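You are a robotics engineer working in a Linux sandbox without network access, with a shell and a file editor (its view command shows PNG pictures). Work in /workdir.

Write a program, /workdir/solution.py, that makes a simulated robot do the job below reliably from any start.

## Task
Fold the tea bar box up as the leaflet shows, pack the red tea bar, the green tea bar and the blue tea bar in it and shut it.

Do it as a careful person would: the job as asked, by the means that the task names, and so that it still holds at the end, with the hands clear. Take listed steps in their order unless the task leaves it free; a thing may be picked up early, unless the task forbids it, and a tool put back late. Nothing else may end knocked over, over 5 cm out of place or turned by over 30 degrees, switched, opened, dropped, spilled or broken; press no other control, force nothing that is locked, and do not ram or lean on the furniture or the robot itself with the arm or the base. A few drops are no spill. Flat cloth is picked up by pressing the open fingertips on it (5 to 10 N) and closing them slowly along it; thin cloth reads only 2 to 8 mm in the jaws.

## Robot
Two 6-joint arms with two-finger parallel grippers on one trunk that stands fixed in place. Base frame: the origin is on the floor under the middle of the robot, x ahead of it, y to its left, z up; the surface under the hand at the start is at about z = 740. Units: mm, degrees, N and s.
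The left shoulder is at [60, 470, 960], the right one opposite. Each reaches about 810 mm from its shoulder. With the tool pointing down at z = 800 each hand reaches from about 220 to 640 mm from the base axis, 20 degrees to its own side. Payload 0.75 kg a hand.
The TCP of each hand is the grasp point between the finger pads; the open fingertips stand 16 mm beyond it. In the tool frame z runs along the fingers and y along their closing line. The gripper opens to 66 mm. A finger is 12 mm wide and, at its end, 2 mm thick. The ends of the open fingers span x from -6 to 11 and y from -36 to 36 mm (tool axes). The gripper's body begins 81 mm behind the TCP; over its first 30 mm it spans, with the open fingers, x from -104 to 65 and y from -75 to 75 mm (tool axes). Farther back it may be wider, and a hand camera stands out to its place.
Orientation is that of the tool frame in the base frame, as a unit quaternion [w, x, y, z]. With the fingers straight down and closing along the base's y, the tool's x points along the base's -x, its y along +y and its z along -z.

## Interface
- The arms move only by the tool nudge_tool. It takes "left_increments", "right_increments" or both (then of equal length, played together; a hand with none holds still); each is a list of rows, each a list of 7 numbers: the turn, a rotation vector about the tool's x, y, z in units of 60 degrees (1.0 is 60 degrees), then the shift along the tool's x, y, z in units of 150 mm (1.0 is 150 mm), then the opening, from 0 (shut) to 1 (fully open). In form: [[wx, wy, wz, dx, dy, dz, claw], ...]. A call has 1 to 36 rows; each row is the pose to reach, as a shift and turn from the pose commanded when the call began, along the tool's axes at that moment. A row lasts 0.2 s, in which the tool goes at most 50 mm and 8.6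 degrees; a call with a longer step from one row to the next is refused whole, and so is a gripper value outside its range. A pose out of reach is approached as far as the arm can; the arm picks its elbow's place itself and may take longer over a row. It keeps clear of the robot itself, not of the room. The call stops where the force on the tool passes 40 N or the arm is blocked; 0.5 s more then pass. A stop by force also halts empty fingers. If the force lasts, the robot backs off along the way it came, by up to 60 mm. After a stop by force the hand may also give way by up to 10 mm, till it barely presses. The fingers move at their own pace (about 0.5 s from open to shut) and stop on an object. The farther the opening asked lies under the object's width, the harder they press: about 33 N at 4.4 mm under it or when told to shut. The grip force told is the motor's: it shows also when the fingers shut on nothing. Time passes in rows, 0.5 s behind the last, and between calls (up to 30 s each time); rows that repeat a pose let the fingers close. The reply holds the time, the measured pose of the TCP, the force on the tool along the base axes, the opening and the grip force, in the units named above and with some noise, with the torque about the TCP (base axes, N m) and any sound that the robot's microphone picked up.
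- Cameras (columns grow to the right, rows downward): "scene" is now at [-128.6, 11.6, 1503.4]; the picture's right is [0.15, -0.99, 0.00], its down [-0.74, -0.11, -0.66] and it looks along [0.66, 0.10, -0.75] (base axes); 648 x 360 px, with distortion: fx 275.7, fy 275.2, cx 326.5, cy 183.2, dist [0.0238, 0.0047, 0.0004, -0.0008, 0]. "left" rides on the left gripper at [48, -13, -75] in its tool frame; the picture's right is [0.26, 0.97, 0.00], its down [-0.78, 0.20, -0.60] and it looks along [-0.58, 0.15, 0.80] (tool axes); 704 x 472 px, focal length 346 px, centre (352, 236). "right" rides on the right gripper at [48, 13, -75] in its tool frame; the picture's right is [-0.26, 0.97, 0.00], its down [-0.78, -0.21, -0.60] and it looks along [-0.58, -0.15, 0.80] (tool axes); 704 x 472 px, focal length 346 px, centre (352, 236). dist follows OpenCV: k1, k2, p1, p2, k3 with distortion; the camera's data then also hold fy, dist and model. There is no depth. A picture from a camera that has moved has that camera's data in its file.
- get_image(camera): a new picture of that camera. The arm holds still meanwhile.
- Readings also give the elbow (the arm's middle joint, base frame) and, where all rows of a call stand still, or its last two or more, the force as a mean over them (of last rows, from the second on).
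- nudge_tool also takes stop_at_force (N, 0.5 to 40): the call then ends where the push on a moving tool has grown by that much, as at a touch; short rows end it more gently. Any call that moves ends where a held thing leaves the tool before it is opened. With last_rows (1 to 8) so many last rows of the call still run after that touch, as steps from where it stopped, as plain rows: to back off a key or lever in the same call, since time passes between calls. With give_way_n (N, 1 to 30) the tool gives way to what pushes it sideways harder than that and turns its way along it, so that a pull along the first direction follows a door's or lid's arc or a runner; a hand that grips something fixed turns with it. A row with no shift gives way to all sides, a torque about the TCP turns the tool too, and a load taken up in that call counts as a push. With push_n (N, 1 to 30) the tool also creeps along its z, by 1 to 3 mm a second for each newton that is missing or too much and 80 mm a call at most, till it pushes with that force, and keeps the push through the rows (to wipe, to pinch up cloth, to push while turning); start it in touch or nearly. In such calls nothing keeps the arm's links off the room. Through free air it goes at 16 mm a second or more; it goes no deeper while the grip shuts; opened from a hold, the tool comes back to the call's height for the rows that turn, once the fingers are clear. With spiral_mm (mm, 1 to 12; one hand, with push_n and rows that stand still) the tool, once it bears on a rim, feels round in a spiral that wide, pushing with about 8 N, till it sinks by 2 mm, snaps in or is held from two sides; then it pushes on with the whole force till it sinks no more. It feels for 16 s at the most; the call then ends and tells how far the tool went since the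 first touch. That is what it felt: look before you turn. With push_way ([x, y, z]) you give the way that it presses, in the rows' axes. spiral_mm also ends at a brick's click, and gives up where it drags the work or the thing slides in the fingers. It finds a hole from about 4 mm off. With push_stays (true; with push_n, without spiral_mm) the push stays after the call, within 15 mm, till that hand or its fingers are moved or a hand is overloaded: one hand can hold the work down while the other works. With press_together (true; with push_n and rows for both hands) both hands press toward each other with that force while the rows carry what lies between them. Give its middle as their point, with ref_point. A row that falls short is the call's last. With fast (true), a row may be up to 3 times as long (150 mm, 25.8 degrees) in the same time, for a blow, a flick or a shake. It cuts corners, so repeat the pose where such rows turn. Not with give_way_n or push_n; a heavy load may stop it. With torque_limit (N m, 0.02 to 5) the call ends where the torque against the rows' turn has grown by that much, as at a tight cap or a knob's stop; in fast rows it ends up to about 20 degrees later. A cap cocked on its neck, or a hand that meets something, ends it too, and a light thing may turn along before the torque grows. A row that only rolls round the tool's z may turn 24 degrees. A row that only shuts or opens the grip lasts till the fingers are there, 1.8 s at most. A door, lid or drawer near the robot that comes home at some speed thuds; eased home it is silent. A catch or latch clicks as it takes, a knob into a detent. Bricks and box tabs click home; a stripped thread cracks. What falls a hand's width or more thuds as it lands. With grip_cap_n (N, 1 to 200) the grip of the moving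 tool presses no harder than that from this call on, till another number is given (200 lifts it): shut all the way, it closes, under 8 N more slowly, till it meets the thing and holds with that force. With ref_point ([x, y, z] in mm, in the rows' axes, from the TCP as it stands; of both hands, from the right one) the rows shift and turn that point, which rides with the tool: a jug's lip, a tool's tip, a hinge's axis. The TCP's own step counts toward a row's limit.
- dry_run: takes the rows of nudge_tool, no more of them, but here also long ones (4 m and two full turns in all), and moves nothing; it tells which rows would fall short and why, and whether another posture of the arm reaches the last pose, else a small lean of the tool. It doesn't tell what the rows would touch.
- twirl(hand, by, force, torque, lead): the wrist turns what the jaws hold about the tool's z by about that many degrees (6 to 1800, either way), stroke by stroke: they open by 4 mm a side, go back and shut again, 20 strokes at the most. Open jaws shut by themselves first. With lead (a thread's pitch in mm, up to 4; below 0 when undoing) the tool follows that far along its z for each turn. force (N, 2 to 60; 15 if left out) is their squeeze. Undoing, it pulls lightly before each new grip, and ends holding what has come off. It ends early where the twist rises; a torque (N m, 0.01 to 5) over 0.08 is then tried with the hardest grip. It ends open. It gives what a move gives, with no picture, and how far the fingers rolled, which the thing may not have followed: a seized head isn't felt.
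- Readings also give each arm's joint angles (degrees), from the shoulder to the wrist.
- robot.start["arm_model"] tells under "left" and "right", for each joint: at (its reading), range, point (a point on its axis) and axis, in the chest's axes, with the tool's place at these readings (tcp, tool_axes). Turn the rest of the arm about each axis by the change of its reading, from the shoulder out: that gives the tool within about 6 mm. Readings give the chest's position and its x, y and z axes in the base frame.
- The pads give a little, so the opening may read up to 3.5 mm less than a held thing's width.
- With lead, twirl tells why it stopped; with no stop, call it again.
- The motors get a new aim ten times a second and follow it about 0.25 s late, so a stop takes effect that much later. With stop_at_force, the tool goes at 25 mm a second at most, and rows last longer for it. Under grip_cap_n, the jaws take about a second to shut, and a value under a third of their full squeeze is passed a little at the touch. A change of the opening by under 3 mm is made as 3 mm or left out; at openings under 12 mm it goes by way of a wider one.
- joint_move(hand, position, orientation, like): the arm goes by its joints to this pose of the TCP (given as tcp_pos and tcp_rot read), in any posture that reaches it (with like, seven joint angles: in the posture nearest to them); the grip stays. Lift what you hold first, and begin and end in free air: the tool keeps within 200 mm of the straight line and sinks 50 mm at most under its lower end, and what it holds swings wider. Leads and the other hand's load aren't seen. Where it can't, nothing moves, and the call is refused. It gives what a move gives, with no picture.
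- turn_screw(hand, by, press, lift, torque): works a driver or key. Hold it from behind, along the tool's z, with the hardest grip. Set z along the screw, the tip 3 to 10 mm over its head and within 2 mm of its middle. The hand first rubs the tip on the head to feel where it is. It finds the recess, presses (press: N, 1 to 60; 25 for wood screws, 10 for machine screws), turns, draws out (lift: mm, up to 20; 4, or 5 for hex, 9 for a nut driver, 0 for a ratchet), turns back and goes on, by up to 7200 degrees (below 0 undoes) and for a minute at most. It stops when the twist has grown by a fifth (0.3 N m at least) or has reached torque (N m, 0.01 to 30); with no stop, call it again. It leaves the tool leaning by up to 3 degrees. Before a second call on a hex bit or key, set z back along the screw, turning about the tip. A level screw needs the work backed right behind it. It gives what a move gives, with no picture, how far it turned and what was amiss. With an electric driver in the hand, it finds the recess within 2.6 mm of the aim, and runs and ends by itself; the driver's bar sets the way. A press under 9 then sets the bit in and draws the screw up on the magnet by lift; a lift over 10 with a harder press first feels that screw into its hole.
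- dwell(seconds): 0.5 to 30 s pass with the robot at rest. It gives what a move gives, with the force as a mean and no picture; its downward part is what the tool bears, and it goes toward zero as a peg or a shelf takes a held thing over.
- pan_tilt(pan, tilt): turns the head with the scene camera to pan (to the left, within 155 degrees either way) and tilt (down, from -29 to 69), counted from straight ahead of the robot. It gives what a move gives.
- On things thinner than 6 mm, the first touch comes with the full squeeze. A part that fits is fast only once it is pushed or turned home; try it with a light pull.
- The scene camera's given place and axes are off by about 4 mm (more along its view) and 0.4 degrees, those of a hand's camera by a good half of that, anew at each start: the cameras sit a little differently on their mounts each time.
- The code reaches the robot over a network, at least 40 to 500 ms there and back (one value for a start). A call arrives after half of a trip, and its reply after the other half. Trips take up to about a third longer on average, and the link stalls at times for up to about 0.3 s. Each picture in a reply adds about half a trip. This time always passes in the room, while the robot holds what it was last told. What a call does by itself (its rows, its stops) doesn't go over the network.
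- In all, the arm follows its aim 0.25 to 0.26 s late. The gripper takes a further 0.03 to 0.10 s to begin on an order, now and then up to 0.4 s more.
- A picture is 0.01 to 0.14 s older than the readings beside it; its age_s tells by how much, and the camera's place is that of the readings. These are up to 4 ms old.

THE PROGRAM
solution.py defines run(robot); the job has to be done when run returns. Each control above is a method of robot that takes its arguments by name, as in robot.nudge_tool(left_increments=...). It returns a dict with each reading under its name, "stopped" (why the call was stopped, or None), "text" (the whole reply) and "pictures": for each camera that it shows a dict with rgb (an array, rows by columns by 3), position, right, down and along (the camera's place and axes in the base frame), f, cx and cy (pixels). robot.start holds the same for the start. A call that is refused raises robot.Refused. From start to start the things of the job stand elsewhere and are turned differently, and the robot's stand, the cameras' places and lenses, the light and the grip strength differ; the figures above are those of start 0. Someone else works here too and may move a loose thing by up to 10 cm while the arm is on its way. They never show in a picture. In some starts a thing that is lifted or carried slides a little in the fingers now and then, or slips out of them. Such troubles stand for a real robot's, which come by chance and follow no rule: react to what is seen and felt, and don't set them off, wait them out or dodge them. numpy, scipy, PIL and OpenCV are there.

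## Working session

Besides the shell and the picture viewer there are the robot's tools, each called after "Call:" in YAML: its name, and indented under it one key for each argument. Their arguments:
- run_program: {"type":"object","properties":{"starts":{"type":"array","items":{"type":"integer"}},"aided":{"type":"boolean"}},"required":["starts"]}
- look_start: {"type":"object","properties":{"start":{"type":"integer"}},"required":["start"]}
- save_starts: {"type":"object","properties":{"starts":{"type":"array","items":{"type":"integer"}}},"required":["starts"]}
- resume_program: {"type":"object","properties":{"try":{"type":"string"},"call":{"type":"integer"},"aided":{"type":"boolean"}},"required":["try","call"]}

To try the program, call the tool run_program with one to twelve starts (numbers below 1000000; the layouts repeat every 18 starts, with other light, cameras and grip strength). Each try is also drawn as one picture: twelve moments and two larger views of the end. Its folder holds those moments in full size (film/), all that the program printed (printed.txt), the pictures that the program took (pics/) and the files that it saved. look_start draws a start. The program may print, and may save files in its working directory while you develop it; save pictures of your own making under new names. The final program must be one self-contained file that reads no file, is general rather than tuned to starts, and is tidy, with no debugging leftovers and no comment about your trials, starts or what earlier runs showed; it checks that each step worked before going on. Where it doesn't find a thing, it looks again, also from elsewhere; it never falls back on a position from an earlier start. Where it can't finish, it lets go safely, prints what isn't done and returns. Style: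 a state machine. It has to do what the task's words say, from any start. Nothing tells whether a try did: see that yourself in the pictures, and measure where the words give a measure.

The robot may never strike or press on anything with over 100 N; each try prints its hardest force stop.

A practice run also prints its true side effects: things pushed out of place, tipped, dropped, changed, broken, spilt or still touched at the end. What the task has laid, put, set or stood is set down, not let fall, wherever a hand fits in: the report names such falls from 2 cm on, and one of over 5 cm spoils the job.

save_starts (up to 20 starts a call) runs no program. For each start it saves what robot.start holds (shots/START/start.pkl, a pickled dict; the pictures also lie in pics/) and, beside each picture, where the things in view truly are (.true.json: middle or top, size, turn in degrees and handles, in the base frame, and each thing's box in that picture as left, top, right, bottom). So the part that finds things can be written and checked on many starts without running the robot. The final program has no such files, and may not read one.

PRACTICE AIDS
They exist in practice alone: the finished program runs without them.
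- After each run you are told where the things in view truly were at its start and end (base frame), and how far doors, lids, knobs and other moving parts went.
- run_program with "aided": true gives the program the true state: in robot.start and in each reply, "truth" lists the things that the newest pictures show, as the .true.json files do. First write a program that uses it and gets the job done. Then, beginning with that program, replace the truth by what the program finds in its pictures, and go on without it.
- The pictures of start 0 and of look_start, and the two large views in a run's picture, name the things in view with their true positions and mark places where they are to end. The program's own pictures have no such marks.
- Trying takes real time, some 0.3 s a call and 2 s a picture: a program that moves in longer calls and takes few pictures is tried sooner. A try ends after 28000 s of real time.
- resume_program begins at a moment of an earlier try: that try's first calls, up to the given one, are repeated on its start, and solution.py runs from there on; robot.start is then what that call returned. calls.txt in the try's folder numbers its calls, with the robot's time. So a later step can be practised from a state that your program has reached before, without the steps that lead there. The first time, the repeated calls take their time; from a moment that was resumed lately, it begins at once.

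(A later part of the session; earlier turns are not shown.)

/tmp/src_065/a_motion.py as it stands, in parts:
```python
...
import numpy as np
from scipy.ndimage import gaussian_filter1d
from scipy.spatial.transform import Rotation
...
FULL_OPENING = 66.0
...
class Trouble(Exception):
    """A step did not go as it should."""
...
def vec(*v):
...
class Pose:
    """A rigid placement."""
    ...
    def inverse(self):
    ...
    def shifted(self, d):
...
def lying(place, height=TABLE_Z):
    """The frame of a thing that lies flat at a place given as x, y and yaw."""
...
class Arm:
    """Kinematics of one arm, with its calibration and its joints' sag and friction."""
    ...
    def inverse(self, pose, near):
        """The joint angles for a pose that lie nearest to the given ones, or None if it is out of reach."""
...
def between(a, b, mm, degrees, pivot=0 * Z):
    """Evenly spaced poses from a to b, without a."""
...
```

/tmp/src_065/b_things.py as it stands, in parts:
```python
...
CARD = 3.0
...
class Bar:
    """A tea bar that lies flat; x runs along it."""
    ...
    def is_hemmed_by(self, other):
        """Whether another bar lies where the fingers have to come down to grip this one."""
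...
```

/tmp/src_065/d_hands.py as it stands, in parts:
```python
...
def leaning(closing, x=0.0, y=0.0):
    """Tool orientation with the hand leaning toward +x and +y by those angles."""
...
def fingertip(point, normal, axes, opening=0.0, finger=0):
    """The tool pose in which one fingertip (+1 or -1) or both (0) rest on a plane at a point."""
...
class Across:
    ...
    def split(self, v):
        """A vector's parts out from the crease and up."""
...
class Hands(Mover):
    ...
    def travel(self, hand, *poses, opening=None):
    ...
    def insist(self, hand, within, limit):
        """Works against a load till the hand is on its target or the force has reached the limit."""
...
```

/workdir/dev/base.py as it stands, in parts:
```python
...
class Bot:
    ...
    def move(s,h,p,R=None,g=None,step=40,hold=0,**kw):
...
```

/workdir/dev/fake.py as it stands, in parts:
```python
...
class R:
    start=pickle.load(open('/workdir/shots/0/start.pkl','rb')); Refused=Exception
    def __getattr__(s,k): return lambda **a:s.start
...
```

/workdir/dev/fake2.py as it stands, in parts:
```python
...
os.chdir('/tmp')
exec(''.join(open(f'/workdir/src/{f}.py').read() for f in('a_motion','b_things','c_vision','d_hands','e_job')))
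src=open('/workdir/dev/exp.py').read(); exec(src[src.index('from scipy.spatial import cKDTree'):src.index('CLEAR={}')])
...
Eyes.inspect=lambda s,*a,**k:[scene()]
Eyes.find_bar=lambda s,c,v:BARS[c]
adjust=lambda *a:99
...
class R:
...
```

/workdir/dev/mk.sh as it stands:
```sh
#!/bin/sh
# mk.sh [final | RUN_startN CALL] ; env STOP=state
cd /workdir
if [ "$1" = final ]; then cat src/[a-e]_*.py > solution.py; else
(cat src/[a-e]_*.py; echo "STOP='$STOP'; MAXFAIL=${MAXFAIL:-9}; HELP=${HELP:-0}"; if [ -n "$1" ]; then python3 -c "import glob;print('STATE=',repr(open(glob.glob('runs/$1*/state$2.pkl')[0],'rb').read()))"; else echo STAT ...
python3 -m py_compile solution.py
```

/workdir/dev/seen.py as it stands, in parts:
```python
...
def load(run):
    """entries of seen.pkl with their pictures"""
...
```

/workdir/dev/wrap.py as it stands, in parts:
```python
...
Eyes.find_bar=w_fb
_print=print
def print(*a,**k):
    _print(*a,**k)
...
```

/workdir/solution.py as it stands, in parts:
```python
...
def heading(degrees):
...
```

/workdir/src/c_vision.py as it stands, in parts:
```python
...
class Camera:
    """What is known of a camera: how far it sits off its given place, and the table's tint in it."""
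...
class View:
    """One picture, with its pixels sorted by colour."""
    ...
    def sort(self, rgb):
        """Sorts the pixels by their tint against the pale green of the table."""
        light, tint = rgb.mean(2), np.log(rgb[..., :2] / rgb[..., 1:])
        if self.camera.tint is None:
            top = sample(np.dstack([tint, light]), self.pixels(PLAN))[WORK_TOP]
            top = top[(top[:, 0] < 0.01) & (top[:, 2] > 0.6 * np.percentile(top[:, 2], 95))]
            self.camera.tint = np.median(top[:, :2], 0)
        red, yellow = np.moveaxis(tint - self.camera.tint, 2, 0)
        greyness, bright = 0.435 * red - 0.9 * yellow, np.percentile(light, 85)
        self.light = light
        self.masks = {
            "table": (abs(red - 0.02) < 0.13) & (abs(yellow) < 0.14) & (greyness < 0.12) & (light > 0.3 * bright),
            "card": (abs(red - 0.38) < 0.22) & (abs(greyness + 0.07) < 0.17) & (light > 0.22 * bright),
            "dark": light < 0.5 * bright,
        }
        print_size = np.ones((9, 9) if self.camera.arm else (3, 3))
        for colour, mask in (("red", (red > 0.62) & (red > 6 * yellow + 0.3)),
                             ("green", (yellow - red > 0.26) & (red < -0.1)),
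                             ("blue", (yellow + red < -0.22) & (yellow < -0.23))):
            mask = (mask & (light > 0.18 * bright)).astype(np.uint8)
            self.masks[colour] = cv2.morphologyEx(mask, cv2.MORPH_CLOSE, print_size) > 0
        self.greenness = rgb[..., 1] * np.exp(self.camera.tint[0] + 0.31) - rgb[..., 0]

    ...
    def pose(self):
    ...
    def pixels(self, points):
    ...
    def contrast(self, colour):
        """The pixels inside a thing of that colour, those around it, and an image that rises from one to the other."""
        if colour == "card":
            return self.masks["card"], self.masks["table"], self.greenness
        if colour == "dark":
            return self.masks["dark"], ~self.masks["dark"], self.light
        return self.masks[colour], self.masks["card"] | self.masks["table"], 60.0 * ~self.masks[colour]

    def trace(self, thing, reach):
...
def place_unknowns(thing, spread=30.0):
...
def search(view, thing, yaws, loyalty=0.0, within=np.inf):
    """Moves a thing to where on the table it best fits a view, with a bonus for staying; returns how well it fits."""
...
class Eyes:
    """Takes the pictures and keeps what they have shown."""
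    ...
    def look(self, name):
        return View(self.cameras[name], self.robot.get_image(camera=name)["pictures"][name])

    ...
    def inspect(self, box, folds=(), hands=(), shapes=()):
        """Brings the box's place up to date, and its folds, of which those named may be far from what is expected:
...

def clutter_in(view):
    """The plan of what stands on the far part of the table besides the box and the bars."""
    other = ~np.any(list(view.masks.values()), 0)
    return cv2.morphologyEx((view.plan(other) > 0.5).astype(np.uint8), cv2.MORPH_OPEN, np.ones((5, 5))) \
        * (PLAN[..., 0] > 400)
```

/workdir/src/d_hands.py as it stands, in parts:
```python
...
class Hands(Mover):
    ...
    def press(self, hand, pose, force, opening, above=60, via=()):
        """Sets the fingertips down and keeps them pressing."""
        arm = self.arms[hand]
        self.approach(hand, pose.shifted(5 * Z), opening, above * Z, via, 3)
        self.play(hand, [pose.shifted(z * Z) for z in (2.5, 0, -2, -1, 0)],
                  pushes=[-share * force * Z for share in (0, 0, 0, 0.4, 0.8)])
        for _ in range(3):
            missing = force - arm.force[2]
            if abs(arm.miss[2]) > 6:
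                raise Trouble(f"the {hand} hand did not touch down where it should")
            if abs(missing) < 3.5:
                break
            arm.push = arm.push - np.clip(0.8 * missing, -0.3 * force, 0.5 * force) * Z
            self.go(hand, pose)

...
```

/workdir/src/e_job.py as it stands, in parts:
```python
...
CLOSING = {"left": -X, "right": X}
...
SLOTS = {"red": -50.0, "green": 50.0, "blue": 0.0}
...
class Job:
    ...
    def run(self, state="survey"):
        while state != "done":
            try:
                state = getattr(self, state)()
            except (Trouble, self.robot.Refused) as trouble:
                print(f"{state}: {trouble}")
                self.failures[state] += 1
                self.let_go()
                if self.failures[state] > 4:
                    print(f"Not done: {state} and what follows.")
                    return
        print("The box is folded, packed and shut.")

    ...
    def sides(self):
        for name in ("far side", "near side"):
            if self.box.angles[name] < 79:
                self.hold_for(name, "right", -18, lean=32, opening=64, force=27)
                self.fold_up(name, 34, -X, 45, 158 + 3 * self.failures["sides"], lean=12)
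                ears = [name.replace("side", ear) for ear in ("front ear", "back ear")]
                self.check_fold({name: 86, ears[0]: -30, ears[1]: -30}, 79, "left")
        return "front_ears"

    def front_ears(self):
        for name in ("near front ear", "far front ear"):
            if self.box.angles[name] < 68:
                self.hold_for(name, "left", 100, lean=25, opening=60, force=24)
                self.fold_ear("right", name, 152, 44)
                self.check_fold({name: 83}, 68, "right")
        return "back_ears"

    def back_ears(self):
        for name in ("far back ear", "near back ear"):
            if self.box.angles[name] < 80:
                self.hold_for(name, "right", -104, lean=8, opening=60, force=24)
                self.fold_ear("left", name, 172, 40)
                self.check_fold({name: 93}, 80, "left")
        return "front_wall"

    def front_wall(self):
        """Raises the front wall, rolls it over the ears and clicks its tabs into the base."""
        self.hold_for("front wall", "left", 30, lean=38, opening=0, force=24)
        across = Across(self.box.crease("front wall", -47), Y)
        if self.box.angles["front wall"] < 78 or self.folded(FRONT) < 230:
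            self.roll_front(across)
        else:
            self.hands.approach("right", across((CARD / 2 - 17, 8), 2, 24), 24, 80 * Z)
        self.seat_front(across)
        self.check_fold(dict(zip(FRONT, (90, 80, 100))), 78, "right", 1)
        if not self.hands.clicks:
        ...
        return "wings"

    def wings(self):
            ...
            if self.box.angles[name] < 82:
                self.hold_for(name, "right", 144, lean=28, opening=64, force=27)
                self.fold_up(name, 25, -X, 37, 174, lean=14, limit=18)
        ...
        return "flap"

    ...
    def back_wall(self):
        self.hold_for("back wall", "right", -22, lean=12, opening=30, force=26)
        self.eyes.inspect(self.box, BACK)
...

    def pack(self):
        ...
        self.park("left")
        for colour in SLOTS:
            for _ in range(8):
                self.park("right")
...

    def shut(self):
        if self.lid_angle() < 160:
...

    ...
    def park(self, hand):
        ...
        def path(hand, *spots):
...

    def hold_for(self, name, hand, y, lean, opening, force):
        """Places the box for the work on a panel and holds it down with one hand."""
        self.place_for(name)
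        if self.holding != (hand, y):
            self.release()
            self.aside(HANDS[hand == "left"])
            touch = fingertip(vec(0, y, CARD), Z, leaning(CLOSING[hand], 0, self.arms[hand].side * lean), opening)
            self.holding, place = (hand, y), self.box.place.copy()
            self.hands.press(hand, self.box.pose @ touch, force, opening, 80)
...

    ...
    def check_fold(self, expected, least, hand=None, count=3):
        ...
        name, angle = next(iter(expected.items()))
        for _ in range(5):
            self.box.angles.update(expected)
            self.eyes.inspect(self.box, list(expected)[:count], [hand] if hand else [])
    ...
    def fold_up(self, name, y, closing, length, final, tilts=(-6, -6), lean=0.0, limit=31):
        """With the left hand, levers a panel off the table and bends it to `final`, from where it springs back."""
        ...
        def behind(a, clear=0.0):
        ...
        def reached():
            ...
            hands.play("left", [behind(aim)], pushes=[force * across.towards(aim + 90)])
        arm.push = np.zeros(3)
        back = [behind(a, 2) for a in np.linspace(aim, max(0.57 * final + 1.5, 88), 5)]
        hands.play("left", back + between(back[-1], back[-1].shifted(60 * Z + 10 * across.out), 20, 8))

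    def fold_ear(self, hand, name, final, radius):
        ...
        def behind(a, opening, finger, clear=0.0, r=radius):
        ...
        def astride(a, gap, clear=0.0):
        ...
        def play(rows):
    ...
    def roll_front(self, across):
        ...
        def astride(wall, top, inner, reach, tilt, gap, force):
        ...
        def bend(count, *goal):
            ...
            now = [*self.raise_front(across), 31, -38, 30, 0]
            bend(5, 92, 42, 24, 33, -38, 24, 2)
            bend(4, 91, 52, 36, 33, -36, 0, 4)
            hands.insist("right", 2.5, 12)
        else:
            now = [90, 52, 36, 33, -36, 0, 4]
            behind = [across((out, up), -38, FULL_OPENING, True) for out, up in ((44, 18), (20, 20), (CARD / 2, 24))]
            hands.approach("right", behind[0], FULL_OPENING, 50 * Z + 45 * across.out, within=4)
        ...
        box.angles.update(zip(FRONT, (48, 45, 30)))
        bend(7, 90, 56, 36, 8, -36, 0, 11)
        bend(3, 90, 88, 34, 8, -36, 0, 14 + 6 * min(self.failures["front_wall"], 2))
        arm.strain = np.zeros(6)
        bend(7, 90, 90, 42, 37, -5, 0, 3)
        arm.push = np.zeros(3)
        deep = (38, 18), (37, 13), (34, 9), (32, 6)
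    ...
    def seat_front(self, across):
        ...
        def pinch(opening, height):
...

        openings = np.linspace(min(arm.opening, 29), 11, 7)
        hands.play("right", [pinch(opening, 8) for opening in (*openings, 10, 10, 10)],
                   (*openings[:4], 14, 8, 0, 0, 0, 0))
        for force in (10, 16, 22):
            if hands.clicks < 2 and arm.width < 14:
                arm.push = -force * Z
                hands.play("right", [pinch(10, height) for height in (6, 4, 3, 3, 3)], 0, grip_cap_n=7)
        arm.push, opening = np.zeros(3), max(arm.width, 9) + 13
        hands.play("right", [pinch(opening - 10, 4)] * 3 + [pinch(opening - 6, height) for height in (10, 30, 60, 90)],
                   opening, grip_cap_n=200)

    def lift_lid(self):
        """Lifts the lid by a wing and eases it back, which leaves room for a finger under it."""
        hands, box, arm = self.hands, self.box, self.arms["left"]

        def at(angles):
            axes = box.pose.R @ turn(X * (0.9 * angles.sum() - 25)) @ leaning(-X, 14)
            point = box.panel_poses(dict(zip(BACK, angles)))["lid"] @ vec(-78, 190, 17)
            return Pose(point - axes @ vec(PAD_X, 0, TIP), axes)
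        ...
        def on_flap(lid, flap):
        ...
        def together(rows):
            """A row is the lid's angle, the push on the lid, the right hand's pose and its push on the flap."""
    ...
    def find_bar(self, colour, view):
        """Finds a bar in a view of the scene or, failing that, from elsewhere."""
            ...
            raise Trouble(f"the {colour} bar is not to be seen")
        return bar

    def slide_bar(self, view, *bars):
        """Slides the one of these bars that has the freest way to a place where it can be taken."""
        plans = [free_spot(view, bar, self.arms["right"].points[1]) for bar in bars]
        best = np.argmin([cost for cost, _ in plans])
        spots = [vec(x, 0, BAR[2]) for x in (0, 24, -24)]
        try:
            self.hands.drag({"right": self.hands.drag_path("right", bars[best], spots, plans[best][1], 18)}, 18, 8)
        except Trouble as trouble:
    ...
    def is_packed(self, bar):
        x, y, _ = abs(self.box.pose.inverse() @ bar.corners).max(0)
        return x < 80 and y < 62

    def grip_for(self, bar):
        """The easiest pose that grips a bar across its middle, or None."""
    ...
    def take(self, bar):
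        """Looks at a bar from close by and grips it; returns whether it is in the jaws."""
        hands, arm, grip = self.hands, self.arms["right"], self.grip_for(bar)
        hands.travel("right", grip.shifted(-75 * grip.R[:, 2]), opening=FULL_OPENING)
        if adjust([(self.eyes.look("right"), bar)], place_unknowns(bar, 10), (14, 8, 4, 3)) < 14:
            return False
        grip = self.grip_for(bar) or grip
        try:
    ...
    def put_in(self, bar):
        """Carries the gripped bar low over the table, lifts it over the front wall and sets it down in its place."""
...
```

View /tmp/m.png

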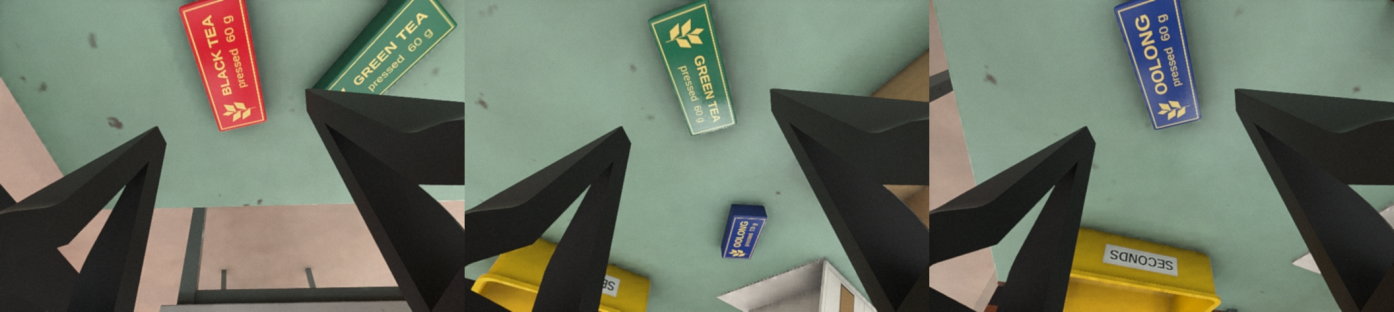

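```bash
cd /workdir; python3 - <<'EOF'
p='src/a_motion.py'; s=open(p).read()
s=s.replace("from scipy.ndimage import gaussian_filter1d","from scipy.ndimage import binary_fill_holes, gaussian_filter1d")
open(p,'w').write(s)
p='src/c_vision.py'; s=open(p).read()
s=s.replace("self.masks[colour] = cv2.morphologyEx(mask, cv2.MORPH_CLOSE, print_size) > 0","self.masks[colour] = binary_fill_holes(cv2.morphologyEx(mask, cv2.MORPH_CLOSE, print_size))")
s=s.replace('''        return self.masks[colour], self.masks["card"] | self.masks["table"], 60.0 * ~self.masks[colour]
''','''        inside = self.masks[colour]
        return inside, (self.masks["card"] | self.masks["table"]) & ~inside, 60.0 * ~inside
''')
open(p,'w').write(s)

p='src/e_job.py'; s=open(p).read()
def rep(a,b,n=1):
    global s
    assert s.count(a)==n,(a,s.count(a))
    s=s.replace(a,b)
rep('''        for name in ("far side", "near side"):
            if self.box.angles[name] < 79:
                self.hold_for(name, "right", -18, lean=32, opening=64, force=27)
                self.fold_up(name, 34, -X, 45, 158 + 3 * self.failures["sides"], lean=12)
''','''        for name, x in (("far side", -16), ("near side", 16)):
            if self.box.angles[name] < 79:
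                self.hold_for(name, "right", (x, -18), lean=32, opening=64, force=26)
                self.fold_up(name, 34, -X, 45, 158, lean=12)
''')
rep('self.hold_for(name, "left", 100,','self.hold_for(name, "left", (0, 100),')
rep('self.hold_for(name, "right", -104,','self.hold_for(name, "right", (0, -104),')
rep('"left", 30, lean=38','"left", (0, 30), lean=38')
rep('"right", 144, lean=28','"right", (0, 144), lean=28',2)
rep('"right", -22, lean=12','"right", (0, -22), lean=12')
rep('def hold_for(self, name, hand, y, lean','def hold_for(self, name, hand, spot, lean')
rep('if self.holding != (hand, y):','if self.holding != (hand, spot):')
rep('fingertip(vec(0, y, CARD), Z, leaning(CLOSING[hand]','fingertip(vec(*spot, CARD), Z, leaning(CLOSING[hand]')
rep('self.holding, place = (hand, y),','self.holding, place = (hand, spot),')
rep('''        for _ in range(5):
            self.box.angles.update(expected)''','''        for _ in range(3):
            self.box.angles.update(expected)''')
rep('if self.failures[state] > 4:','if self.failures[state] > 5:')
rep('''        arm.push = np.zeros(3)
        back = [behind(a, 2) for a in np.linspace(aim, max(0.57 * final + 1.5, 88), 5)]
        hands.play("left", back + between(back[-1], back[-1].shifted(60 * Z + 10 * across.out), 20, 8))
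''','''        arm.push, bent = np.zeros(3), reached()
        back = [behind(a, 2) for a in np.linspace(aim, max(0.57 * final + 1.5, 88), 5)]
        hands.play("left", back + between(back[-1], back[-1].shifted(60 * Z + 10 * across.out), 20, 8))
        if bent < final - 20:
            box.angles[name] = 0.55 * bent
            raise Trouble(f"the {name} has been bent to {bent:.0f} degrees only")
''')
rep('''            bend(5, 92, 42, 24, 33, -38, 24, 2)
            bend(4, 91, 52, 36, 33, -36, 0, 4)
            hands.insist("right", 2.5, 12)
        else:
            now = [90, 52, 36, 33, -36, 0, 4]
''','''            bend(5, 92, 42, 24, 33, -38, 24, 2)
            bend(3, 91, 48, 28, 33, -42, 0, 2)
        else:
            now = [90, 48, 28, 33, -42, 0, 2]
''')
rep('''        bend(7, 90, 56, 36, 8, -36, 0, 11)
        bend(3, 90, 88, 34, 8, -36, 0, 14 + 6 * min(self.failures["front_wall"], 2))
        arm.strain = np.zeros(6)
        bend(7, 90, 90, 42, 37, -5, 0, 3)
''','''        # Pressed close to its upper crease, the inner wall bends the narrow wall top over before it gives way itself.
        tries = min(self.failures["front_wall"], 2)
        bend(7, 90, 45, 25, 7 - 2 * tries, -53, 0, 0)
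        bend(6, 90, 88, 30, 7 - 2 * tries, -53, 0, 20 + 4 * tries)
        bend(8, 90, 90, 42, 37, -5, 0, 3)
''')
old=s[s.index("        openings = np.linspace(min(arm.opening, 29), 11, 7)"):s.index("    def lift_lid(self):")]
new='''        openings = np.linspace(min(arm.opening, 29), 11, 7)
        hands.play("right", [pinch(opening, 9) for opening in (*openings, 10, 10, 10)],
                   (*openings[:4], 14, 8, 0, 0, 0, 0))
        upright = arm.width < 14
        for grip, height in ((7, 8), (8, 17), (11, 17)):
            if hands.clicks or not upright:
                break
            if height > 9:
                hands.play("right", [pinch(12, z) for z in (3, 3, 10, height, height)], 15, [0 * Z] * 5)
                hands.play("right", [pinch(10, height)] * 2, 0, grip_cap_n=grip)
            pulls = np.linspace((height, 10), (3, 2 * grip + 2), 6)
            hands.play("right", [pinch(10, z) for z, _ in pulls] + [pinch(10, 3)], 0,
                       [-force * Z for _, force in (*pulls, pulls[-1])], grip_cap_n=grip)
        arm.push, (gap, opening) = np.zeros(3), (16, 22) if upright else (34, FULL_OPENING)
        middle = [across((CARD / 2 - gap / 2, z), 2) for z in (5, 5, 5, 10, 30, 60, 90)]
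        hands.play("right", middle, opening, grip_cap_n=200)

'''
s=s.replace(old,new)

old=s[s.index("        for colour in SLOTS:\n            for _ in range(8):"):s.index("    def shut(self):")]
new='''        for _ in range(16):
            self.park("right")
            view = self.eyes.inspect(self.box)[0]
            bars = [self.find_bar(colour, view) for colour in SLOTS]
            bar, *others = [bar for bar in bars if not self.is_packed(bar)] or [None]
            if bar is None:
                return "shut"
            if self.grip_for(bar) is None or any(bar.is_hemmed_by(other) for other in others):
                self.slide_bar(view, bar)
            elif self.take(bar):
                self.put_in(bar)
        raise Trouble("not all bars are in the box")

'''
s=s.replace(old,new)
rep('''        x, y, _ = abs(self.box.pose.inverse() @ bar.corners).max(0)
        return x < 80 and y < 62
''','''        x, y, _ = abs(self.box.pose.inverse() @ bar.pose.p)
        return x < 78 and y < 55
''')
rep('''        hands.travel("right", grip.shifted(-75 * grip.R[:, 2]), opening=FULL_OPENING)
        if adjust([(self.eyes.look("right"), bar)], place_unknowns(bar, 10), (14, 8, 4, 3)) < 14:
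            return False
''','''        hands.travel("right", grip @ Pose([20, 0, -75]), opening=FULL_OPENING)
        if not self.eyes.confirm(bar, "right"):
            return False
''')
open(p,'w').write(s)
p='src/c_vision.py'; s=open(p).read()
rep('''                return bar
        return None
''','''                return bar
        return None

    def confirm(self, bar, hand):
        """Brings a bar's place up to date from close by; returns whether it still lies about where it was seen."""
        view = self.look(hand)
        return search(view, bar, bar.place[2] + np.arange(-20, 21, 5), within=30) > 0.45 \\
            and adjust([(view, bar)], place_unknowns(bar, 10), (6, 4, 3)) > 14
''')
open(p,'w').write(s)
EOF
cat > dev/takes.py <<'EOF'
"""offline: refit the bars in the hand pictures of a run"""
import sys,glob,pickle,json,re,os
exec(''.join(open(f'/workdir/src/{f}.py').read() for f in('a_motion','b_things','c_vision','d_hands','e_job')))
from PIL import Image
np.set_printoptions(precision=1,suppress=True)
S=pickle.load(open('/workdir/shots/0/start.pkl','rb')); out=[]
for run in sys.argv[1:]:
    d=[pickle.load(open(f,'rb')) for f in glob.glob(f'/workdir/runs/{run}/state*.pkl')]; d=[x for x in d if x['state']=='pack']
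    if not d: continue
    d=min(d,key=lambda x:x['n']); arm=Arm(S,'right'); arm.offset=d['arms']['right'][0]['offset']
    calls=[l.split() for l in open(f'/workdir/runs/{run}/calls.txt')]; gi=[int(c[0]) for c in calls if c[-1]=='get_image']
    pics=sorted([f for f in glob.glob(f'/workdir/runs/{run}/pics/*.png') if '/000_' not in f],key=lambda f:int(os.path.basename(f).split('_')[0]))
    log=open(f'/workdir/runs/{run}/log.txt').read()
    for n in map(int,re.findall(r'#(\d+) take/travel',log)):
        f=pics[gi.index(n+1)] if len(pics)==len(gi) else None
        if not f or 'right' not in f: print('?',run,n,len(pics),len(gi)); continue
        pic=json.load(open(f[:-3]+'json')); pic['rgb']=np.array(Image.open(f).convert('RGB'))
        cam=Camera(pic); cam.arm=arm; cam.mount,cam.tint,e=d['cams']['right']; cam.seat=Pose(*e); arm.q=Arm.EASY
        v=View(cam,pic); head=log[:log.index(f'#{n} take/travel')]; head=head[head.rindex('SEE'):]
        c,pl=re.search(r'BAR (\w+) \(([^)]*)\)',head).groups(); bar=Bar(c,eval(pl)); old=bar.place.copy()
        sc=search(v,bar,bar.place[2]+np.arange(-20,21,5),within=30); k=adjust([(v,bar)],place_unknowns(bar,10),(6,4,3))
        print(run,n,c,round(sc,2),k,bar.place-old)
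        im=np.ascontiguousarray(pic['rgb'][...,::-1]); cv2.polylines(im,[v.pixels(bar.corners+18*Z).round().astype(np.int32)],True,(255,255,255),2); out.append(cv2.resize(im[:260,180:520],None,fx=.5,fy=.5,interpolation=cv2.INTER_AREA))
while len(out)%8: out.append(0*out[0])
cv2.imwrite('/tmp/m.png',np.vstack([np.hstack(out[i:i+8]) for i in range(0,len(out),8)]))
EOF
python3 dev/takes.py $(ls runs | grep 065_); sed -i 's/^Eyes.find_bar=lambda/Eyes.confirm=lambda *a:True\nEyes.find_bar=lambda/' dev/fake2.py; python3 dev/fake2.py all 1 13 2>&1 | cut -c1-160
```

```text
== 1 The box is folded, packed and shut.
 room 588.0 [231, 1733] red1[ 267. -215. -123.]>[ 292. -244. -123.] blue1[ 485. -170.  144.]>[ 404. -244.  144.] (gap 18) card2[388. 113.  14.]>[382.  66.   0.]
     front_wall/roll_front/follow {'hands': 14}
     front_wall/seat_front {'hands': 17}
     back_wall/raise_back {'box': 2}
     shut/tuck_lid/approach {'tips': 2}
     shut/tuck_lid {'box': 1}
     shut/tuck_lid/together {'box': 1}
     shut/press_lid {'box': 6}
     shut/aside/travel {'tips': 1}
== 13 The box is folded, packed and shut.
 room 504.0 [271, 2033] blue1[ 488. -203.  143.]>[ 492. -244.  143.] green1[ 337. -198. -144.]>[ 292. -244. -144.] (gap 2) card1[267.  55.  34.]>[350.  66.  34.
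     front_wall/roll_front/follow {'hands': 14}
     front_wall/seat_front {'hands': 17}
     back_wall/raise_back {'box': 2}
     shut/tuck_lid/approach {'tips': 2}
     shut/tuck_lid {'box': 1}
     shut/tuck_lid/together {'box': 1}
     shut/press_lid {'box': 6}
     shut/aside/travel {'tips': 1}Traceback (most recent call last):
  File "/workdir/dev/takes.py", line 25, in <module>
    cv2.imwrite('/tmp/m.png',np.vstack([np.hstack(out[i:i+8]) for i in range(0,len(out),8)]))
                             ~~~~~~~~~^^^^^^^^^^^^^^^^^^^^^^^^^^^^^^^^^^^^^^^^^^^^^^^^^^^^^^
    return _nx.concatenate(arrs, 0, dtype=dtype, casting=casting)
           ~~~~~~~~~~~~~~~^^^^^^^^^^^^^^^^^^^^^^^^^^^^^^^^^^^^^^^
ValueError: need at least one array to concatenate
```

```bash
cd /workdir; grep -c "take/travel" runs/065_start17/log.txt; grep "take/travel" runs/065_start17/log.txt | head -2 | cut -c1-80; ls runs | grep 065_ | head -3; python3 dev/takes.py 065_start17 2>&1 | head; ls runs/065_start17/state*
```

```text
3
617 #375 pack/take/travel R(-6,-190,81) e(2,-1,0) F(-2,-1,1) w66 | 
643 #392 pack/take/travel R(90,-188,83) e(0,-1,2) F(-2,-2,0) w66 | 
065_start0
065_start13
065_start17
Traceback (most recent call last):
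  File "/workdir/dev/takes.py", line 25, in <module>
    cv2.imwrite('/tmp/m.png',np.vstack([np.hstack(out[i:i+8]) for i in range(0,len(out),8)]))
                             ~~~~~~~~~^^^^^^^^^^^^^^^^^^^^^^^^^^^^^^^^^^^^^^^^^^^^^^^^^^^^^^
ValueError: need at least one array to concatenate
runs/065_start17/state113.pkl
runs/065_start17/state160.pkl
runs/065_start17/state18.pkl
runs/065_start17/state184.pkl
runs/065_start17/state222.pkl
runs/065_start17/state254.pkl
runs/065_start17/state317.pkl
runs/065_start17/state347.pkl
runs/065_start17/state36.pkl
runs/065_start17/state370.pkl
runs/065_start17/state509.pkl
runs/065_start17/state609.pkl
runs/065_start17/state723.pkl
runs/065_start17/state76.pkl
```

```bash
cd /workdir; sed -i "s|r'#(\\\\d+) take/travel'|r'#(\\\\d+) pack/take/travel'|; s|#{n} take/travel|#{n} pack/take/travel|" dev/takes.py; grep -n "take/travel" dev/takes.py | cut -c1-120; python3 dev/takes.py $(ls runs | grep 065_)
```

```text
14:    for n in map(int,re.findall(r'#(\d+) pack/take/travel',log)):
19:        v=View(cam,pic); head=log[:log.index(f'#{n} pack/take/travel')]; head=head[head.rindex('SEE'):]
065_start0 374 red 0.76 34 [ 4.4 -2.5  1.1]
065_start0 383 red 0.83 34 [ 3.7 -3.  -2.8]
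065_start0 402 green 0.69 34 [-0.6 -2.  -0.4]
065_start0 427 blue 0.69 33 [-0.6 -2.4  2.8]
065_start13 424 red 0.8 37 [ 2.1 -1.9 -0.2]
065_start13 442 green 0.54 23 [-16.1 -15.    0.3]
065_start13 463 blue 0.79 30 [-3.1  3.2 -1. ]
065_start17 375 red 0.8 33 [ 2.2  0.4 -0.4]
065_start17 392 green 0.42 19 [-11.  -17.3   1.7]
065_start17 418 blue 0.82 29 [-1.1  1.3  0.4]
065_start2 350 red 0.87 39 [ 6.2 -1.1  0.3]
065_start2 371 green 0.64 32 [ 8.   4.4 -2.6]
065_start2 394 blue 0.81 34 [4.3 5.3 1.4]
065_start3 410 red 0.78 37 [ 1.  -2.1 -0. ]
065_start3 429 green 0.74 40 [ 4.5 -2.4  3.6]
065_start3 449 blue 0.77 35 [ 3.4  1.3 -1.3]
065_start5 352 red 0.83 39 [ 0.4 -4.2 -0.6]
065_start5 375 green 0.64 29 [-0.5 -4.3  0.1]
065_start5 417 blue 0.72 34 [ 4.5 -3.1  0.9]
065_start7 349 red 0.72 36 [ 3.2 -0.8 -0. ]
065_start7 365 green 0.51 22 [ -6.5 -17.2  -0.4]
065_start7 381 blue 0.81 33 [ 2.5  2.7 -0.6]
065_start8 382 red 0.83 37 [-0.5 -1.2 -0.6]
065_start8 403 green 0.7 29 [-1.2 -4.5  0.4]
065_start8 420 blue 0.76 34 [-1.9 -0.7  1.3]
065_start9 368 red 0.74 32 [-3.6  2.6 -0.5]
065_start9 386 green 0.74 31 [-5.3 -2.5 -0.4]
065_start9 403 blue 0.73 33 [-4.   0.5 -0.4]
```

View /tmp/m.png

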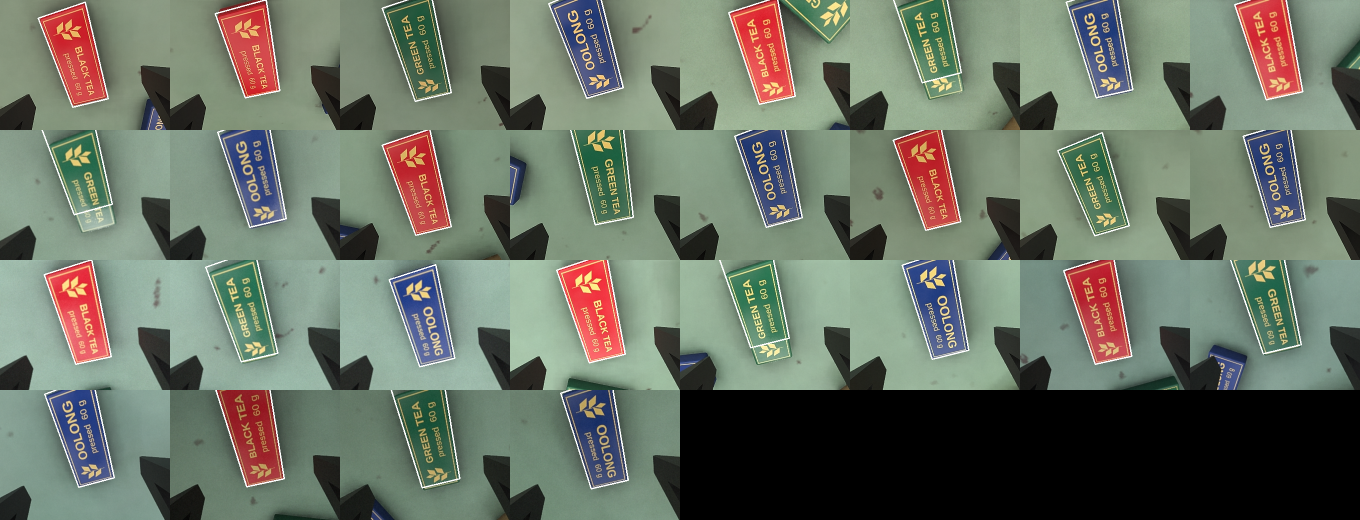

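```bash
cd /workdir; python3 - <<'EOF'
p='src/c_vision.py'; s=open(p).read()
old=s[s.index('    def confirm(self, bar, hand):'):s.index('def clutter_in(')]
new='''    def confirm(self, bar, hand):
        """Brings a bar's place up to date from close by; returns whether it still lies about where it was seen.
        Glare on the wrapper can hide an end, so the place may change but little along the bar."""
        view, old = self.look(hand), bar.place.copy()
        if search(view, bar, old[2] + np.arange(-20, 21, 5), within=30) < 0.3:
            return False
        along = heading(bar.place[2])
        shift = (bar.place - old)[:2] @ along
        bar.place[:2] -= along * (shift - np.clip(shift, -4, 4))
        return adjust([(view, bar)], place_unknowns(bar, 10), (6, 4, 3)) > 12


'''
s=s.replace(old,new); open(p,'w').write(s)
p='dev/takes.py'; s=open(p).read()
s=s.replace("sc=search(v,bar,bar.place[2]+np.arange(-20,21,5),within=30); k=adjust([(v,bar)],place_unknowns(bar,10),(6,4,3))","E=Eyes.__new__(Eyes); E.look=lambda h:v; sc=E.confirm(bar,'right'); k=0")
open(p,'w').write(s)
p='dev/wrap.py'; s=open(p).read()
s=s.replace("_print=print\n","""_cf=Eyes.confirm
def w_cf(self,bar,hand):
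    old=bar.place.copy(); r=_cf(self,bar,hand); log('  CONFIRM',bar.colour,r,bar.place-old); return r
Eyes.confirm=w_cf
_print=print
""")
open(p,'w').write(s)
EOF
python3 dev/takes.py $(ls runs | grep 065_) | grep -E "green|0 0 "; python3 -m pyflakes solution.py 2>/dev/null | head; dev/mk.sh final; awk 'length>120' solution.py | wc -l
```

```text
065_start0 402 green 1 0 [-0.6 -2.  -0.4]
065_start13 442 green 1 0 [ 1.1 -2.3  0.6]
065_start17 392 green 1 0 [-1.7 -4.1  1.8]
065_start2 371 green 1 0 [ 8.   4.4 -2.6]
065_start3 429 green 1 0 [ 4.5 -2.4  3.6]
065_start5 375 green 1 0 [-0.5 -4.4  0.1]
065_start7 365 green 1 0 [ 1.6 -6.  -0.7]
065_start8 403 green 1 0 [-1.1 -3.9  0.4]
065_start9 386 green 1 0 [-5.4 -2.6 -0.5]
8
```

```bash
cd /workdir; awk 'length>120 {print FILENAME": "FNR": "$0}' src/*.py
```

```text
src/a_motion.py: 155:             wrist = np.degrees([-s * np.arctan2(flip * M[1, 2], flip * M[0, 2]), flip * np.arccos(np.clip(M[2, 2], -1, 1)),
src/c_vision.py: 233:     """The cost of sliding a bar clear of the box's work place to where it can be taken, and the place to slide it to."""
src/d_hands.py: 149:         """The easiest path on which both fingertips rest on one of the spots of a thing till it is at the goal, or None."""
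src/d_hands.py: 151:         frames = [lying(p) for p in np.linspace(thing.place, goal, int(np.hypot(*move[:2]) / 18 + abs(move[2]) / 4) + 3)]
src/e_job.py: 399:              + [astride(a, np.interp(a, [90, 130, final], [13 + spare, 4 + spare, 0])) for a in np.linspace(96, final, 8)]
src/e_job.py: 537:         line, opening = 116.6 + np.interp(total, [95, 125, 145, 182], [102, 56, 55, 62]), np.interp(total, [100, 140], [0, 64])
src/e_job.py: 570:         together((lid, 2 + 0.5 * push, on_flap(lid, flap), push) for lid, flap, push in np.linspace((67, 40, -1), (69, 106, 6), 9))
src/e_job.py: 578:         together((lid, 9, on_flap(77, 106).shifted(-back * out), push) for lid, back, push in ((79, 0, 6), (81, 1, 6), (83, 3, 3), (84, 8, 0)))
```

```bash
cd /workdir; python3 - <<'EOF'
def ed(p,*pairs):
    s=open(p).read()
    for a,b in pairs:
        assert s.count(a)==1,(a,s.count(a)); s=s.replace(a,b)
    open(p,'w').write(s)
ed('src/a_motion.py',('''flip * M[0, 2]), flip * np.arccos(np.clip(M[2, 2], -1, 1)),
''','''flip * M[0, 2]),
                                flip * np.arccos(np.clip(M[2, 2], -1, 1)),
'''))
ed('src/c_vision.py',('"""The cost of sliding a bar clear of the box\'s work place to where it can be taken, and the place to slide it to."""','"""The cost of sliding a bar clear of the box\'s work place to where it can be taken, and that place."""'))
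ed('src/d_hands.py',('"""The easiest path on which both fingertips rest on one of the spots of a thing till it is at the goal, or None."""','"""The easiest path on which the fingertips take a thing to the goal by one of its spots, or None."""'),
('''        frames = [lying(p) for p in np.linspace(thing.place, goal, int(np.hypot(*move[:2]) / 18 + abs(move[2]) / 4) + 3)]
''','''        count = int(np.hypot(*move[:2]) / 18 + abs(move[2]) / 4) + 3
        frames = [lying(place) for place in np.linspace(thing.place, goal, count)]
'''))
ed('src/e_job.py',('''             + [astride(a, np.interp(a, [90, 130, final], [13 + spare, 4 + spare, 0])) for a in np.linspace(96, final, 8)]
''','''             + [astride(a, np.interp(a, [90, 130, final], [13 + spare, 4 + spare, 0]))
                for a in np.linspace(96, final, 8)]
'''),
('''        line, opening = 116.6 + np.interp(total, [95, 125, 145, 182], [102, 56, 55, 62]), np.interp(total, [100, 140], [0, 64])
''','''        line = 116.6 + np.interp(total, [95, 125, 145, 182], [102, 56, 55, 62])
        opening = np.interp(total, [100, 140], [0, 64])
'''),
('''        together((lid, 2 + 0.5 * push, on_flap(lid, flap), push) for lid, flap, push in np.linspace((67, 40, -1), (69, 106, 6), 9))
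''','''        together((lid, 2 + 0.5 * push, on_flap(lid, flap), push)
                 for lid, flap, push in np.linspace((67, 40, -1), (69, 106, 6), 9))
'''),
('''        together((lid, 9, on_flap(77, 106).shifted(-back * out), push) for lid, back, push in ((79, 0, 6), (81, 1, 6), (83, 3, 3), (84, 8, 0)))
''','''        together((lid, 9, on_flap(77, 106).shifted(-back * out), push)
                 for lid, back, push in ((79, 0, 6), (81, 1, 6), (83, 3, 3), (84, 8, 0)))
'''))
EOF
python3 dev/fake2.py all 7 2>&1 | head -2 | cut -c1-120; rm -rf /tmp/src_067; cp -r src /tmp/src_067; dev/mk.sh
```

```text
== 7 The box is folded, packed and shut.
 room 540.0 [232, 1745] red1[ 394. -139.   -6.]>[ 340. -228.   -6.] blue1[ 543. -140.  -44.]>[ 572. -308.  -44.] card2[2
```

Call:
run_program:
  starts: [19,24,28,29,30,32,33,34,22,31,35,20]
  aided: true

```text
start 19: the program ran to its end; ended at 751 s after 374 calls; force stops 0; side effects: none; picture: runs/067_start19/film.png
truly, at the start (base frame, mm): tea bar box middle [388.0, 113.0, 741.0], turned 14.0 degrees; tea bar middle [267.0, -215.0, 749.0], turned -123.0 degrees; tea bar box inside top [388.0, 114.0, 743.0], turned 14.0 degrees; tea bar middle [510.0, -282.0, 749.0], turned 6.0 degrees; tea bar middle [485.0, -170.0, 749.0], turned 144.0 degrees; tea bar box left side middle [282.0, 86.0, 741.0], turned to 0.0 degrees (shut 90.0, open 0.0); tea bar box back wall middle [366.0, 204.0, 741.0], turned to -0.0 degrees (shut 90.0, open 0.0); tea bar box left back ear middle [260.0, 177.0, 741.0], turned to 0.0 degrees (shut 90.0, open 0.0); tea bar box inner wall middle [424.0, -28.0, 741.0], turned to 0.0 degrees (shut 90.0, open 0.0); tea bar box front wall middle [411.0, 21.0, 741.0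], turned to -0.0 degrees (shut 90.0, open 0.0); tea bar box left front ear middle [306.0, -7.0, 741.0], turned to -0.0 degrees (shut 90.0, open 0.0); tea bar box wall top middle [418.0, -4.0, 741.0], turned to -0.0 degrees (shut 90.0, open 0.0); tea bar box right side middle [494.0, 139.0, 741.0], turned to 0.0 degrees (shut 90.0, open 0.0); tea bar box lid middle [344.0, 291.0, 741.0], turned to -0.0 degrees (shut 90.0, open 0.0); tea bar box right back ear middle [471.0, 230.0, 741.0], turned to 0.0 degrees (shut 90.0, open 0.0); tea bar box left lid wing middle [247.0, 269.0, 741.0], turned to 0.0 degrees (shut 90.0, open 0.0)
truly, at the end (base frame, mm): tea bar box middle [390.0, -46.0, 741.0], turned 2.0 degrees; tea bar box inside top [390.0, -44.0, 743.0], turned 2.0 degrees; tea bar box wall top middle [393.0, -114.0, 787.0], turned to 81.0 degrees (shut 90.0, open 0.0); tea bar box inner wall middle [393.0, -110.0, 765.0], turned to 98.1 degrees (shut 90.0, open 0.0); tea bar box lid flap middle [392.0, -106.0, 762.0], turned to 84.1 degrees (shut 90.0, open 0.0); tea bar box back wall middle [387.0, 27.0, 764.0], turned to 87.4 degrees (shut 90.0, open 0.0); tea bar box lid middle [390.0, -39.0, 783.0], turned to 95.4 degrees (shut 90.0, open 0.0); tea bar box right back ear middle [448.0, 25.0, 764.0], turned to 89.4 degrees (shut 90.0, open 0.0); tea bar box left side middle [303.0, -49.0, 764.0], turned to 89.9 degrees (shut 90.0, open 0.0); tea bar box right side middle [476.0, -42.0, 764.0], turned to 90.2 degrees (shut 90.0, open 0.0); tea bar box right lid wing middle [471.0, -37.0, 766.0], turned to 90.4 degrees (shut 90.0, open 0.0); leaflet middle [702.0, 49.0, 873.0], turned -85.0 degrees
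truly, parts that move: tea bar box left side turns from 90 (shut) to 0 (open) degrees: 0 at the start, 0 to 159.7 on the way, 89.9 at the end; tea bar box back wall turns from 90 (shut) to 0 (open) degrees: -0 at the start, -0.1 to 90.6 on the way, 87.4 at the end; tea bar box left back ear turns from 90 (shut) to 0 (open) degrees: 0 at the start, -73.5 to 172 on the way, 92.4 at the end; tea bar box inner wall turns from 90 (shut) to 0 (open) degrees: 0 at the start, 0 to 109.8 on the way, 98.1 at the end; tea bar box front wall turns from 90 (shut) to 0 (open) degrees: -0 at the start, -0 to 91.2 on the way, 89.4 at the end; tea bar box left front ear turns from 90 (shut) to 0 (open) degrees: -0 at the start, -73.5 to 155.7 on the way, 89.6 at the end; tea bar box wall top turns from 90 (shut) to 0 (open) degrees: -0 at the start, -0.1 to 97.8 on the way, 81 at the end; tea bar box right side turns from 90 (shut) to 0 (open) degrees: 0 at the start, 0 to 159.6 on the way, 90.2 at the end
The box is folded, packed and shut.

start 24: the program ran to its end; ended at 769 s after 429 calls; force stops 0; side effects: none; picture: runs/067_start24/film.png
truly, at the start (base frame, mm): tea bar box middle [389.0, 88.0, 741.0], turned 19.0 degrees; tea bar middle [287.0, -192.0, 749.0], turned -103.0 degrees; tea bar box inside top [388.0, 90.0, 743.0], turned 19.0 degrees; tea bar middle [284.0, -327.0, 749.0], turned -89.0 degrees; tea bar middle [442.0, -125.0, 749.0], turned 21.0 degrees; tea bar box inner wall middle [435.0, -50.0, 741.0], turned to 0.0 degrees (shut 90.0, open 0.0); tea bar box back wall middle [359.0, 177.0, 741.0], turned to -0.0 degrees (shut 90.0, open 0.0); tea bar box left side middle [285.0, 53.0, 741.0], turned to 0.0 degrees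 (shut 90.0, open 0.0); tea bar box left back ear middle [256.0, 142.0, 741.0], turned to 0.0 degrees (shut 90.0, open 0.0); tea bar box wall top middle [427.0, -26.0, 741.0], turned to -0.0 degrees (shut 90.0, open 0.0); tea bar box front wall middle [419.0, -1.0, 741.0], turned to -0.0 degrees (shut 90.0, open 0.0); tea bar box left front ear middle [316.0, -39.0, 741.0], turned to -0.0 degrees (shut 90.0, open 0.0); tea bar box lid middle [330.0, 262.0, 741.0], turned to -0.0 degrees (shut 90.0, open 0.0); tea bar box right side middle [492.0, 123.0, 741.0], turned to 0.0 degrees (shut 90.0, open 0.0); tea bar box left lid wing middle [236.0, 233.0, 741.0], turned to 0.0 degrees (shut 90.0, open 0.0); tea bar box right back ear middle [462.0, 211.0, 741.0], turned to 0.0 degrees (shut 90.0, open 0.0)
truly, at the end (base frame, mm): tea bar box middle [387.0, -63.0, 741.0], turned 3.0 degrees; tea bar box wall top middle [391.0, -132.0, 787.0], turned to 80.7 degrees (shut 90.0, open 0.0); tea bar box inner wall middle [390.0, -128.0, 765.0], turned to 98.3 degrees (shut 90.0, open 0.0); tea bar box lid flap middle [390.0, -123.0, 762.0], turned to 84.1 degrees (shut 90.0, open 0.0); tea bar box back wall middle [382.0, 9.0, 764.0], turned to 87.4 degrees (shut 90.0, open 0.0); tea bar box lid middle [386.0, -56.0, 783.0], turned to 95.5 degrees (shut 90.0, open 0.0); tea bar box right back ear middle [444.0, 8.0, 764.0], turned to 89.4 degrees (shut 90.0, open 0.0); tea bar box right side middle [473.0, -58.0, 764.0], turned to 90.0 degrees (shut 90.0, open 0.0); tea bar box left side middle [300.0, -68.0, 764.0], turned to 90.4 degrees (shut 90.0, open 0.0); tea bar box right lid wing middle [469.0, -54.0, 766.0], turned to 87.7 degrees (shut 90.0, open 0.0); leaflet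 middle [652.0, 45.0, 873.0], turned -89.0 degrees; seconds bin middle [730.0, -310.0, 770.0], turned -93.0 degrees
truly, parts that move: tea bar box inner wall turns from 90 (shut) to 0 (open) degrees: 0 at the start, 0 to 110.1 on the way, 98.3 at the end; tea bar box back wall turns from 90 (shut) to 0 (open) degrees: -0 at the start, -1.1 to 90.7 on the way, 87.4 at the end; tea bar box left side turns from 90 (shut) to 0 (open) degrees: 0 at the start, 0 to 159.9 on the way, 90.4 at the end; tea bar box left back ear turns from 90 (shut) to 0 (open) degrees: 0 at the start, -74.9 to 172 on the way, 92.9 at the end; tea bar box wall top turns from 90 (shut) to 0 (open) degrees: -0 at the start, -0.1 to 98.3 on the way, 80.7 at the end; tea bar box front wall turns from 90 (shut) to 0 (open) degrees: -0 at the start, -0 to 91.9 on the way, 89.4 at the end; tea bar box left front ear turns from 90 (shut) to 0 (open) degrees: -0 at the start, -74.9 to 154.2 on the way, 89.6 at the end; tea bar box lid turns from 90 (shut) to 0 (open) degrees: -0 at the start, -0.2 to 95.5 on the way, 95.5 at the end
The box is folded, packed and shut.

start 28: the program ran to its end; ended at 125 s after 73 calls; force stops 0; side effects: none; picture: runs/067_start28/film.png
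truly, at the start (base frame, mm): tea bar box middle [414.0, 146.0, 741.0], turned -15.0 degrees; tea bar middle [336.0, -201.0, 749.0], turned 80.0 degrees; tea bar box inside top [415.0, 147.0, 743.0], turned -15.0 degrees; tea bar middle [610.0, -121.0, 749.0], turned -41.0 degrees; tea bar middle [450.0, -177.0, 749.0], turned -126.0 degrees; tea bar box left front ear middle [284.0, 81.0, 741.0], turned to -0.0 degrees (shut 90.0, open 0.0); tea bar box front wall middle [390.0, 55.0, 741.0], turned to -0.0 degrees (shut 90.0, open 0.0); tea bar box left side middle [309.0, 174.0, 741.0], turned to 0.0 degrees (shut 90.0, open 0.0); tea bar box wall top middle [383.0, 30.0, 741.0], turned to -0.0 degrees (shut 90.0, open 0.0); tea bar box inner wall middle [376.0, 5.0, 741.0], turned to 0.0 degrees (shut 90.0, open 0.0); tea bar box left back ear middle [334.0, 264.0, 741.0], turned to 0.0 degrees (shut 90.0, open 0.0); tea bar box back wall middle [439.0, 237.0, 741.0], turned to -0.0 degrees (shut 90.0, open 0.0); tea bar box right front ear middle [494.0, 24.0, 741.0], turned to -0.0 degrees (shut 90.0, open 0.0); tea bar box right side middle [520.0, 117.0, 741.0], turned to 0.0 degrees (shut 90.0, open 0.0); tea bar box right back ear middle [544.0, 208.0, 741.0], turned to 0.0 degrees (shut 90.0, open 0.0); tea bar box left lid wing middle [367.0, 351.0, 741.0], turned to 0.0 degrees (shut 90.0, open 0.0)
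truly, at the end (base frame, mm): tea bar box middle [385.0, 77.0, 742.0], turned -3.0 degrees; tea bar middle [339.0, -247.0, 749.0], turned 79.0 degrees; tea bar box inside top [386.0, 78.0, 743.0], turned -3.0 degrees; tea bar middle [610.0, -121.0, 749.0], turned -41.0 degrees; tea bar middle [453.0, -246.0, 749.0], turned -125.0 degrees; tea bar box lid flap middle [400.0, 344.0, 742.0], turned to 0.0 degrees (shut 90.0, open 0.0); tea bar box inner wall middle [377.0, -69.0, 742.0], turned to 0.1 degrees (shut 90.0, open 0.0); tea bar box wall top middle [379.0, -43.0, 742.0], turned to -0.1 degrees (shut 90.0, open 0.0); tea bar box lid middle [395.0, 260.0, 741.0], turned to 0.0 degrees (shut 90.0, open 0.0); tea bar box front wall middle [380.0, -18.0, 742.0], turned to 0.0 degrees (shut 90.0, open 0.0); tea bar box left lid wing middle [297.0, 268.0, 742.0], turned to 0.1 degrees (shut 90.0, open 0.0); tea bar box right lid wing middle [494.0, 257.0, 742.0], turned to 0.1 degrees (shut 90.0, open 0.0); tea bar box left front ear middle [271.0, -14.0, 742.0], turned to 0.0 degrees (shut 90.0, open 0.0); tea bar box right front ear middle [489.0, -26.0, 742.0], turned to 0.0 degrees (shut 90.0, open 0.0); tea bar box back wall middle [391.0, 171.0, 742.0], turned to -0.0 degrees (shut 90.0, open 0.0); tea bar box left back ear middle [282.0, 176.0, 742.0], turned to 0.0 degrees (shut 90.0, open 0.0)
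truly, parts that move: tea bar box left front ear turns from 90 (shut) to 0 (open) degrees: -0 at the start, -0 to -0 on the way, 0 at the end; tea bar box front wall turns from 90 (shut) to 0 (open) degrees: -0 at the start, -0 to -0 on the way, 0 at the end; tea bar box left side turns from 90 (shut) to 0 (open) degrees: 0 at the start, 0 to 0 on the way, 0 at the end; tea bar box wall top turns from 90 (shut) to 0 (open) degrees: -0 at the start, -0.1 to 0.1 on the way, -0.1 at the end; tea bar box inner wall turns from 90 (shut) to 0 (open) degrees: 0 at the start, 0 to 0.2 on the way, 0.1 at the end; tea bar box left back ear turns from 90 (shut) to 0 (open) degrees: 0 at the start, 0 to 0 on the way, 0 at the end; tea bar box back wall turns from 90 (shut) to 0 (open) degrees: -0 at the start, -0 to -0 on the way, -0 at the end; tea bar box right front ear turns from 90 (shut) to 0 (open) degrees: -0 at the start, -0 to -0 on the way, 0 at the end

start 29: the program ran to its end; ended at 783 s after 378 calls; force stops 0; side effects: none; picture: runs/067_start29/film.png
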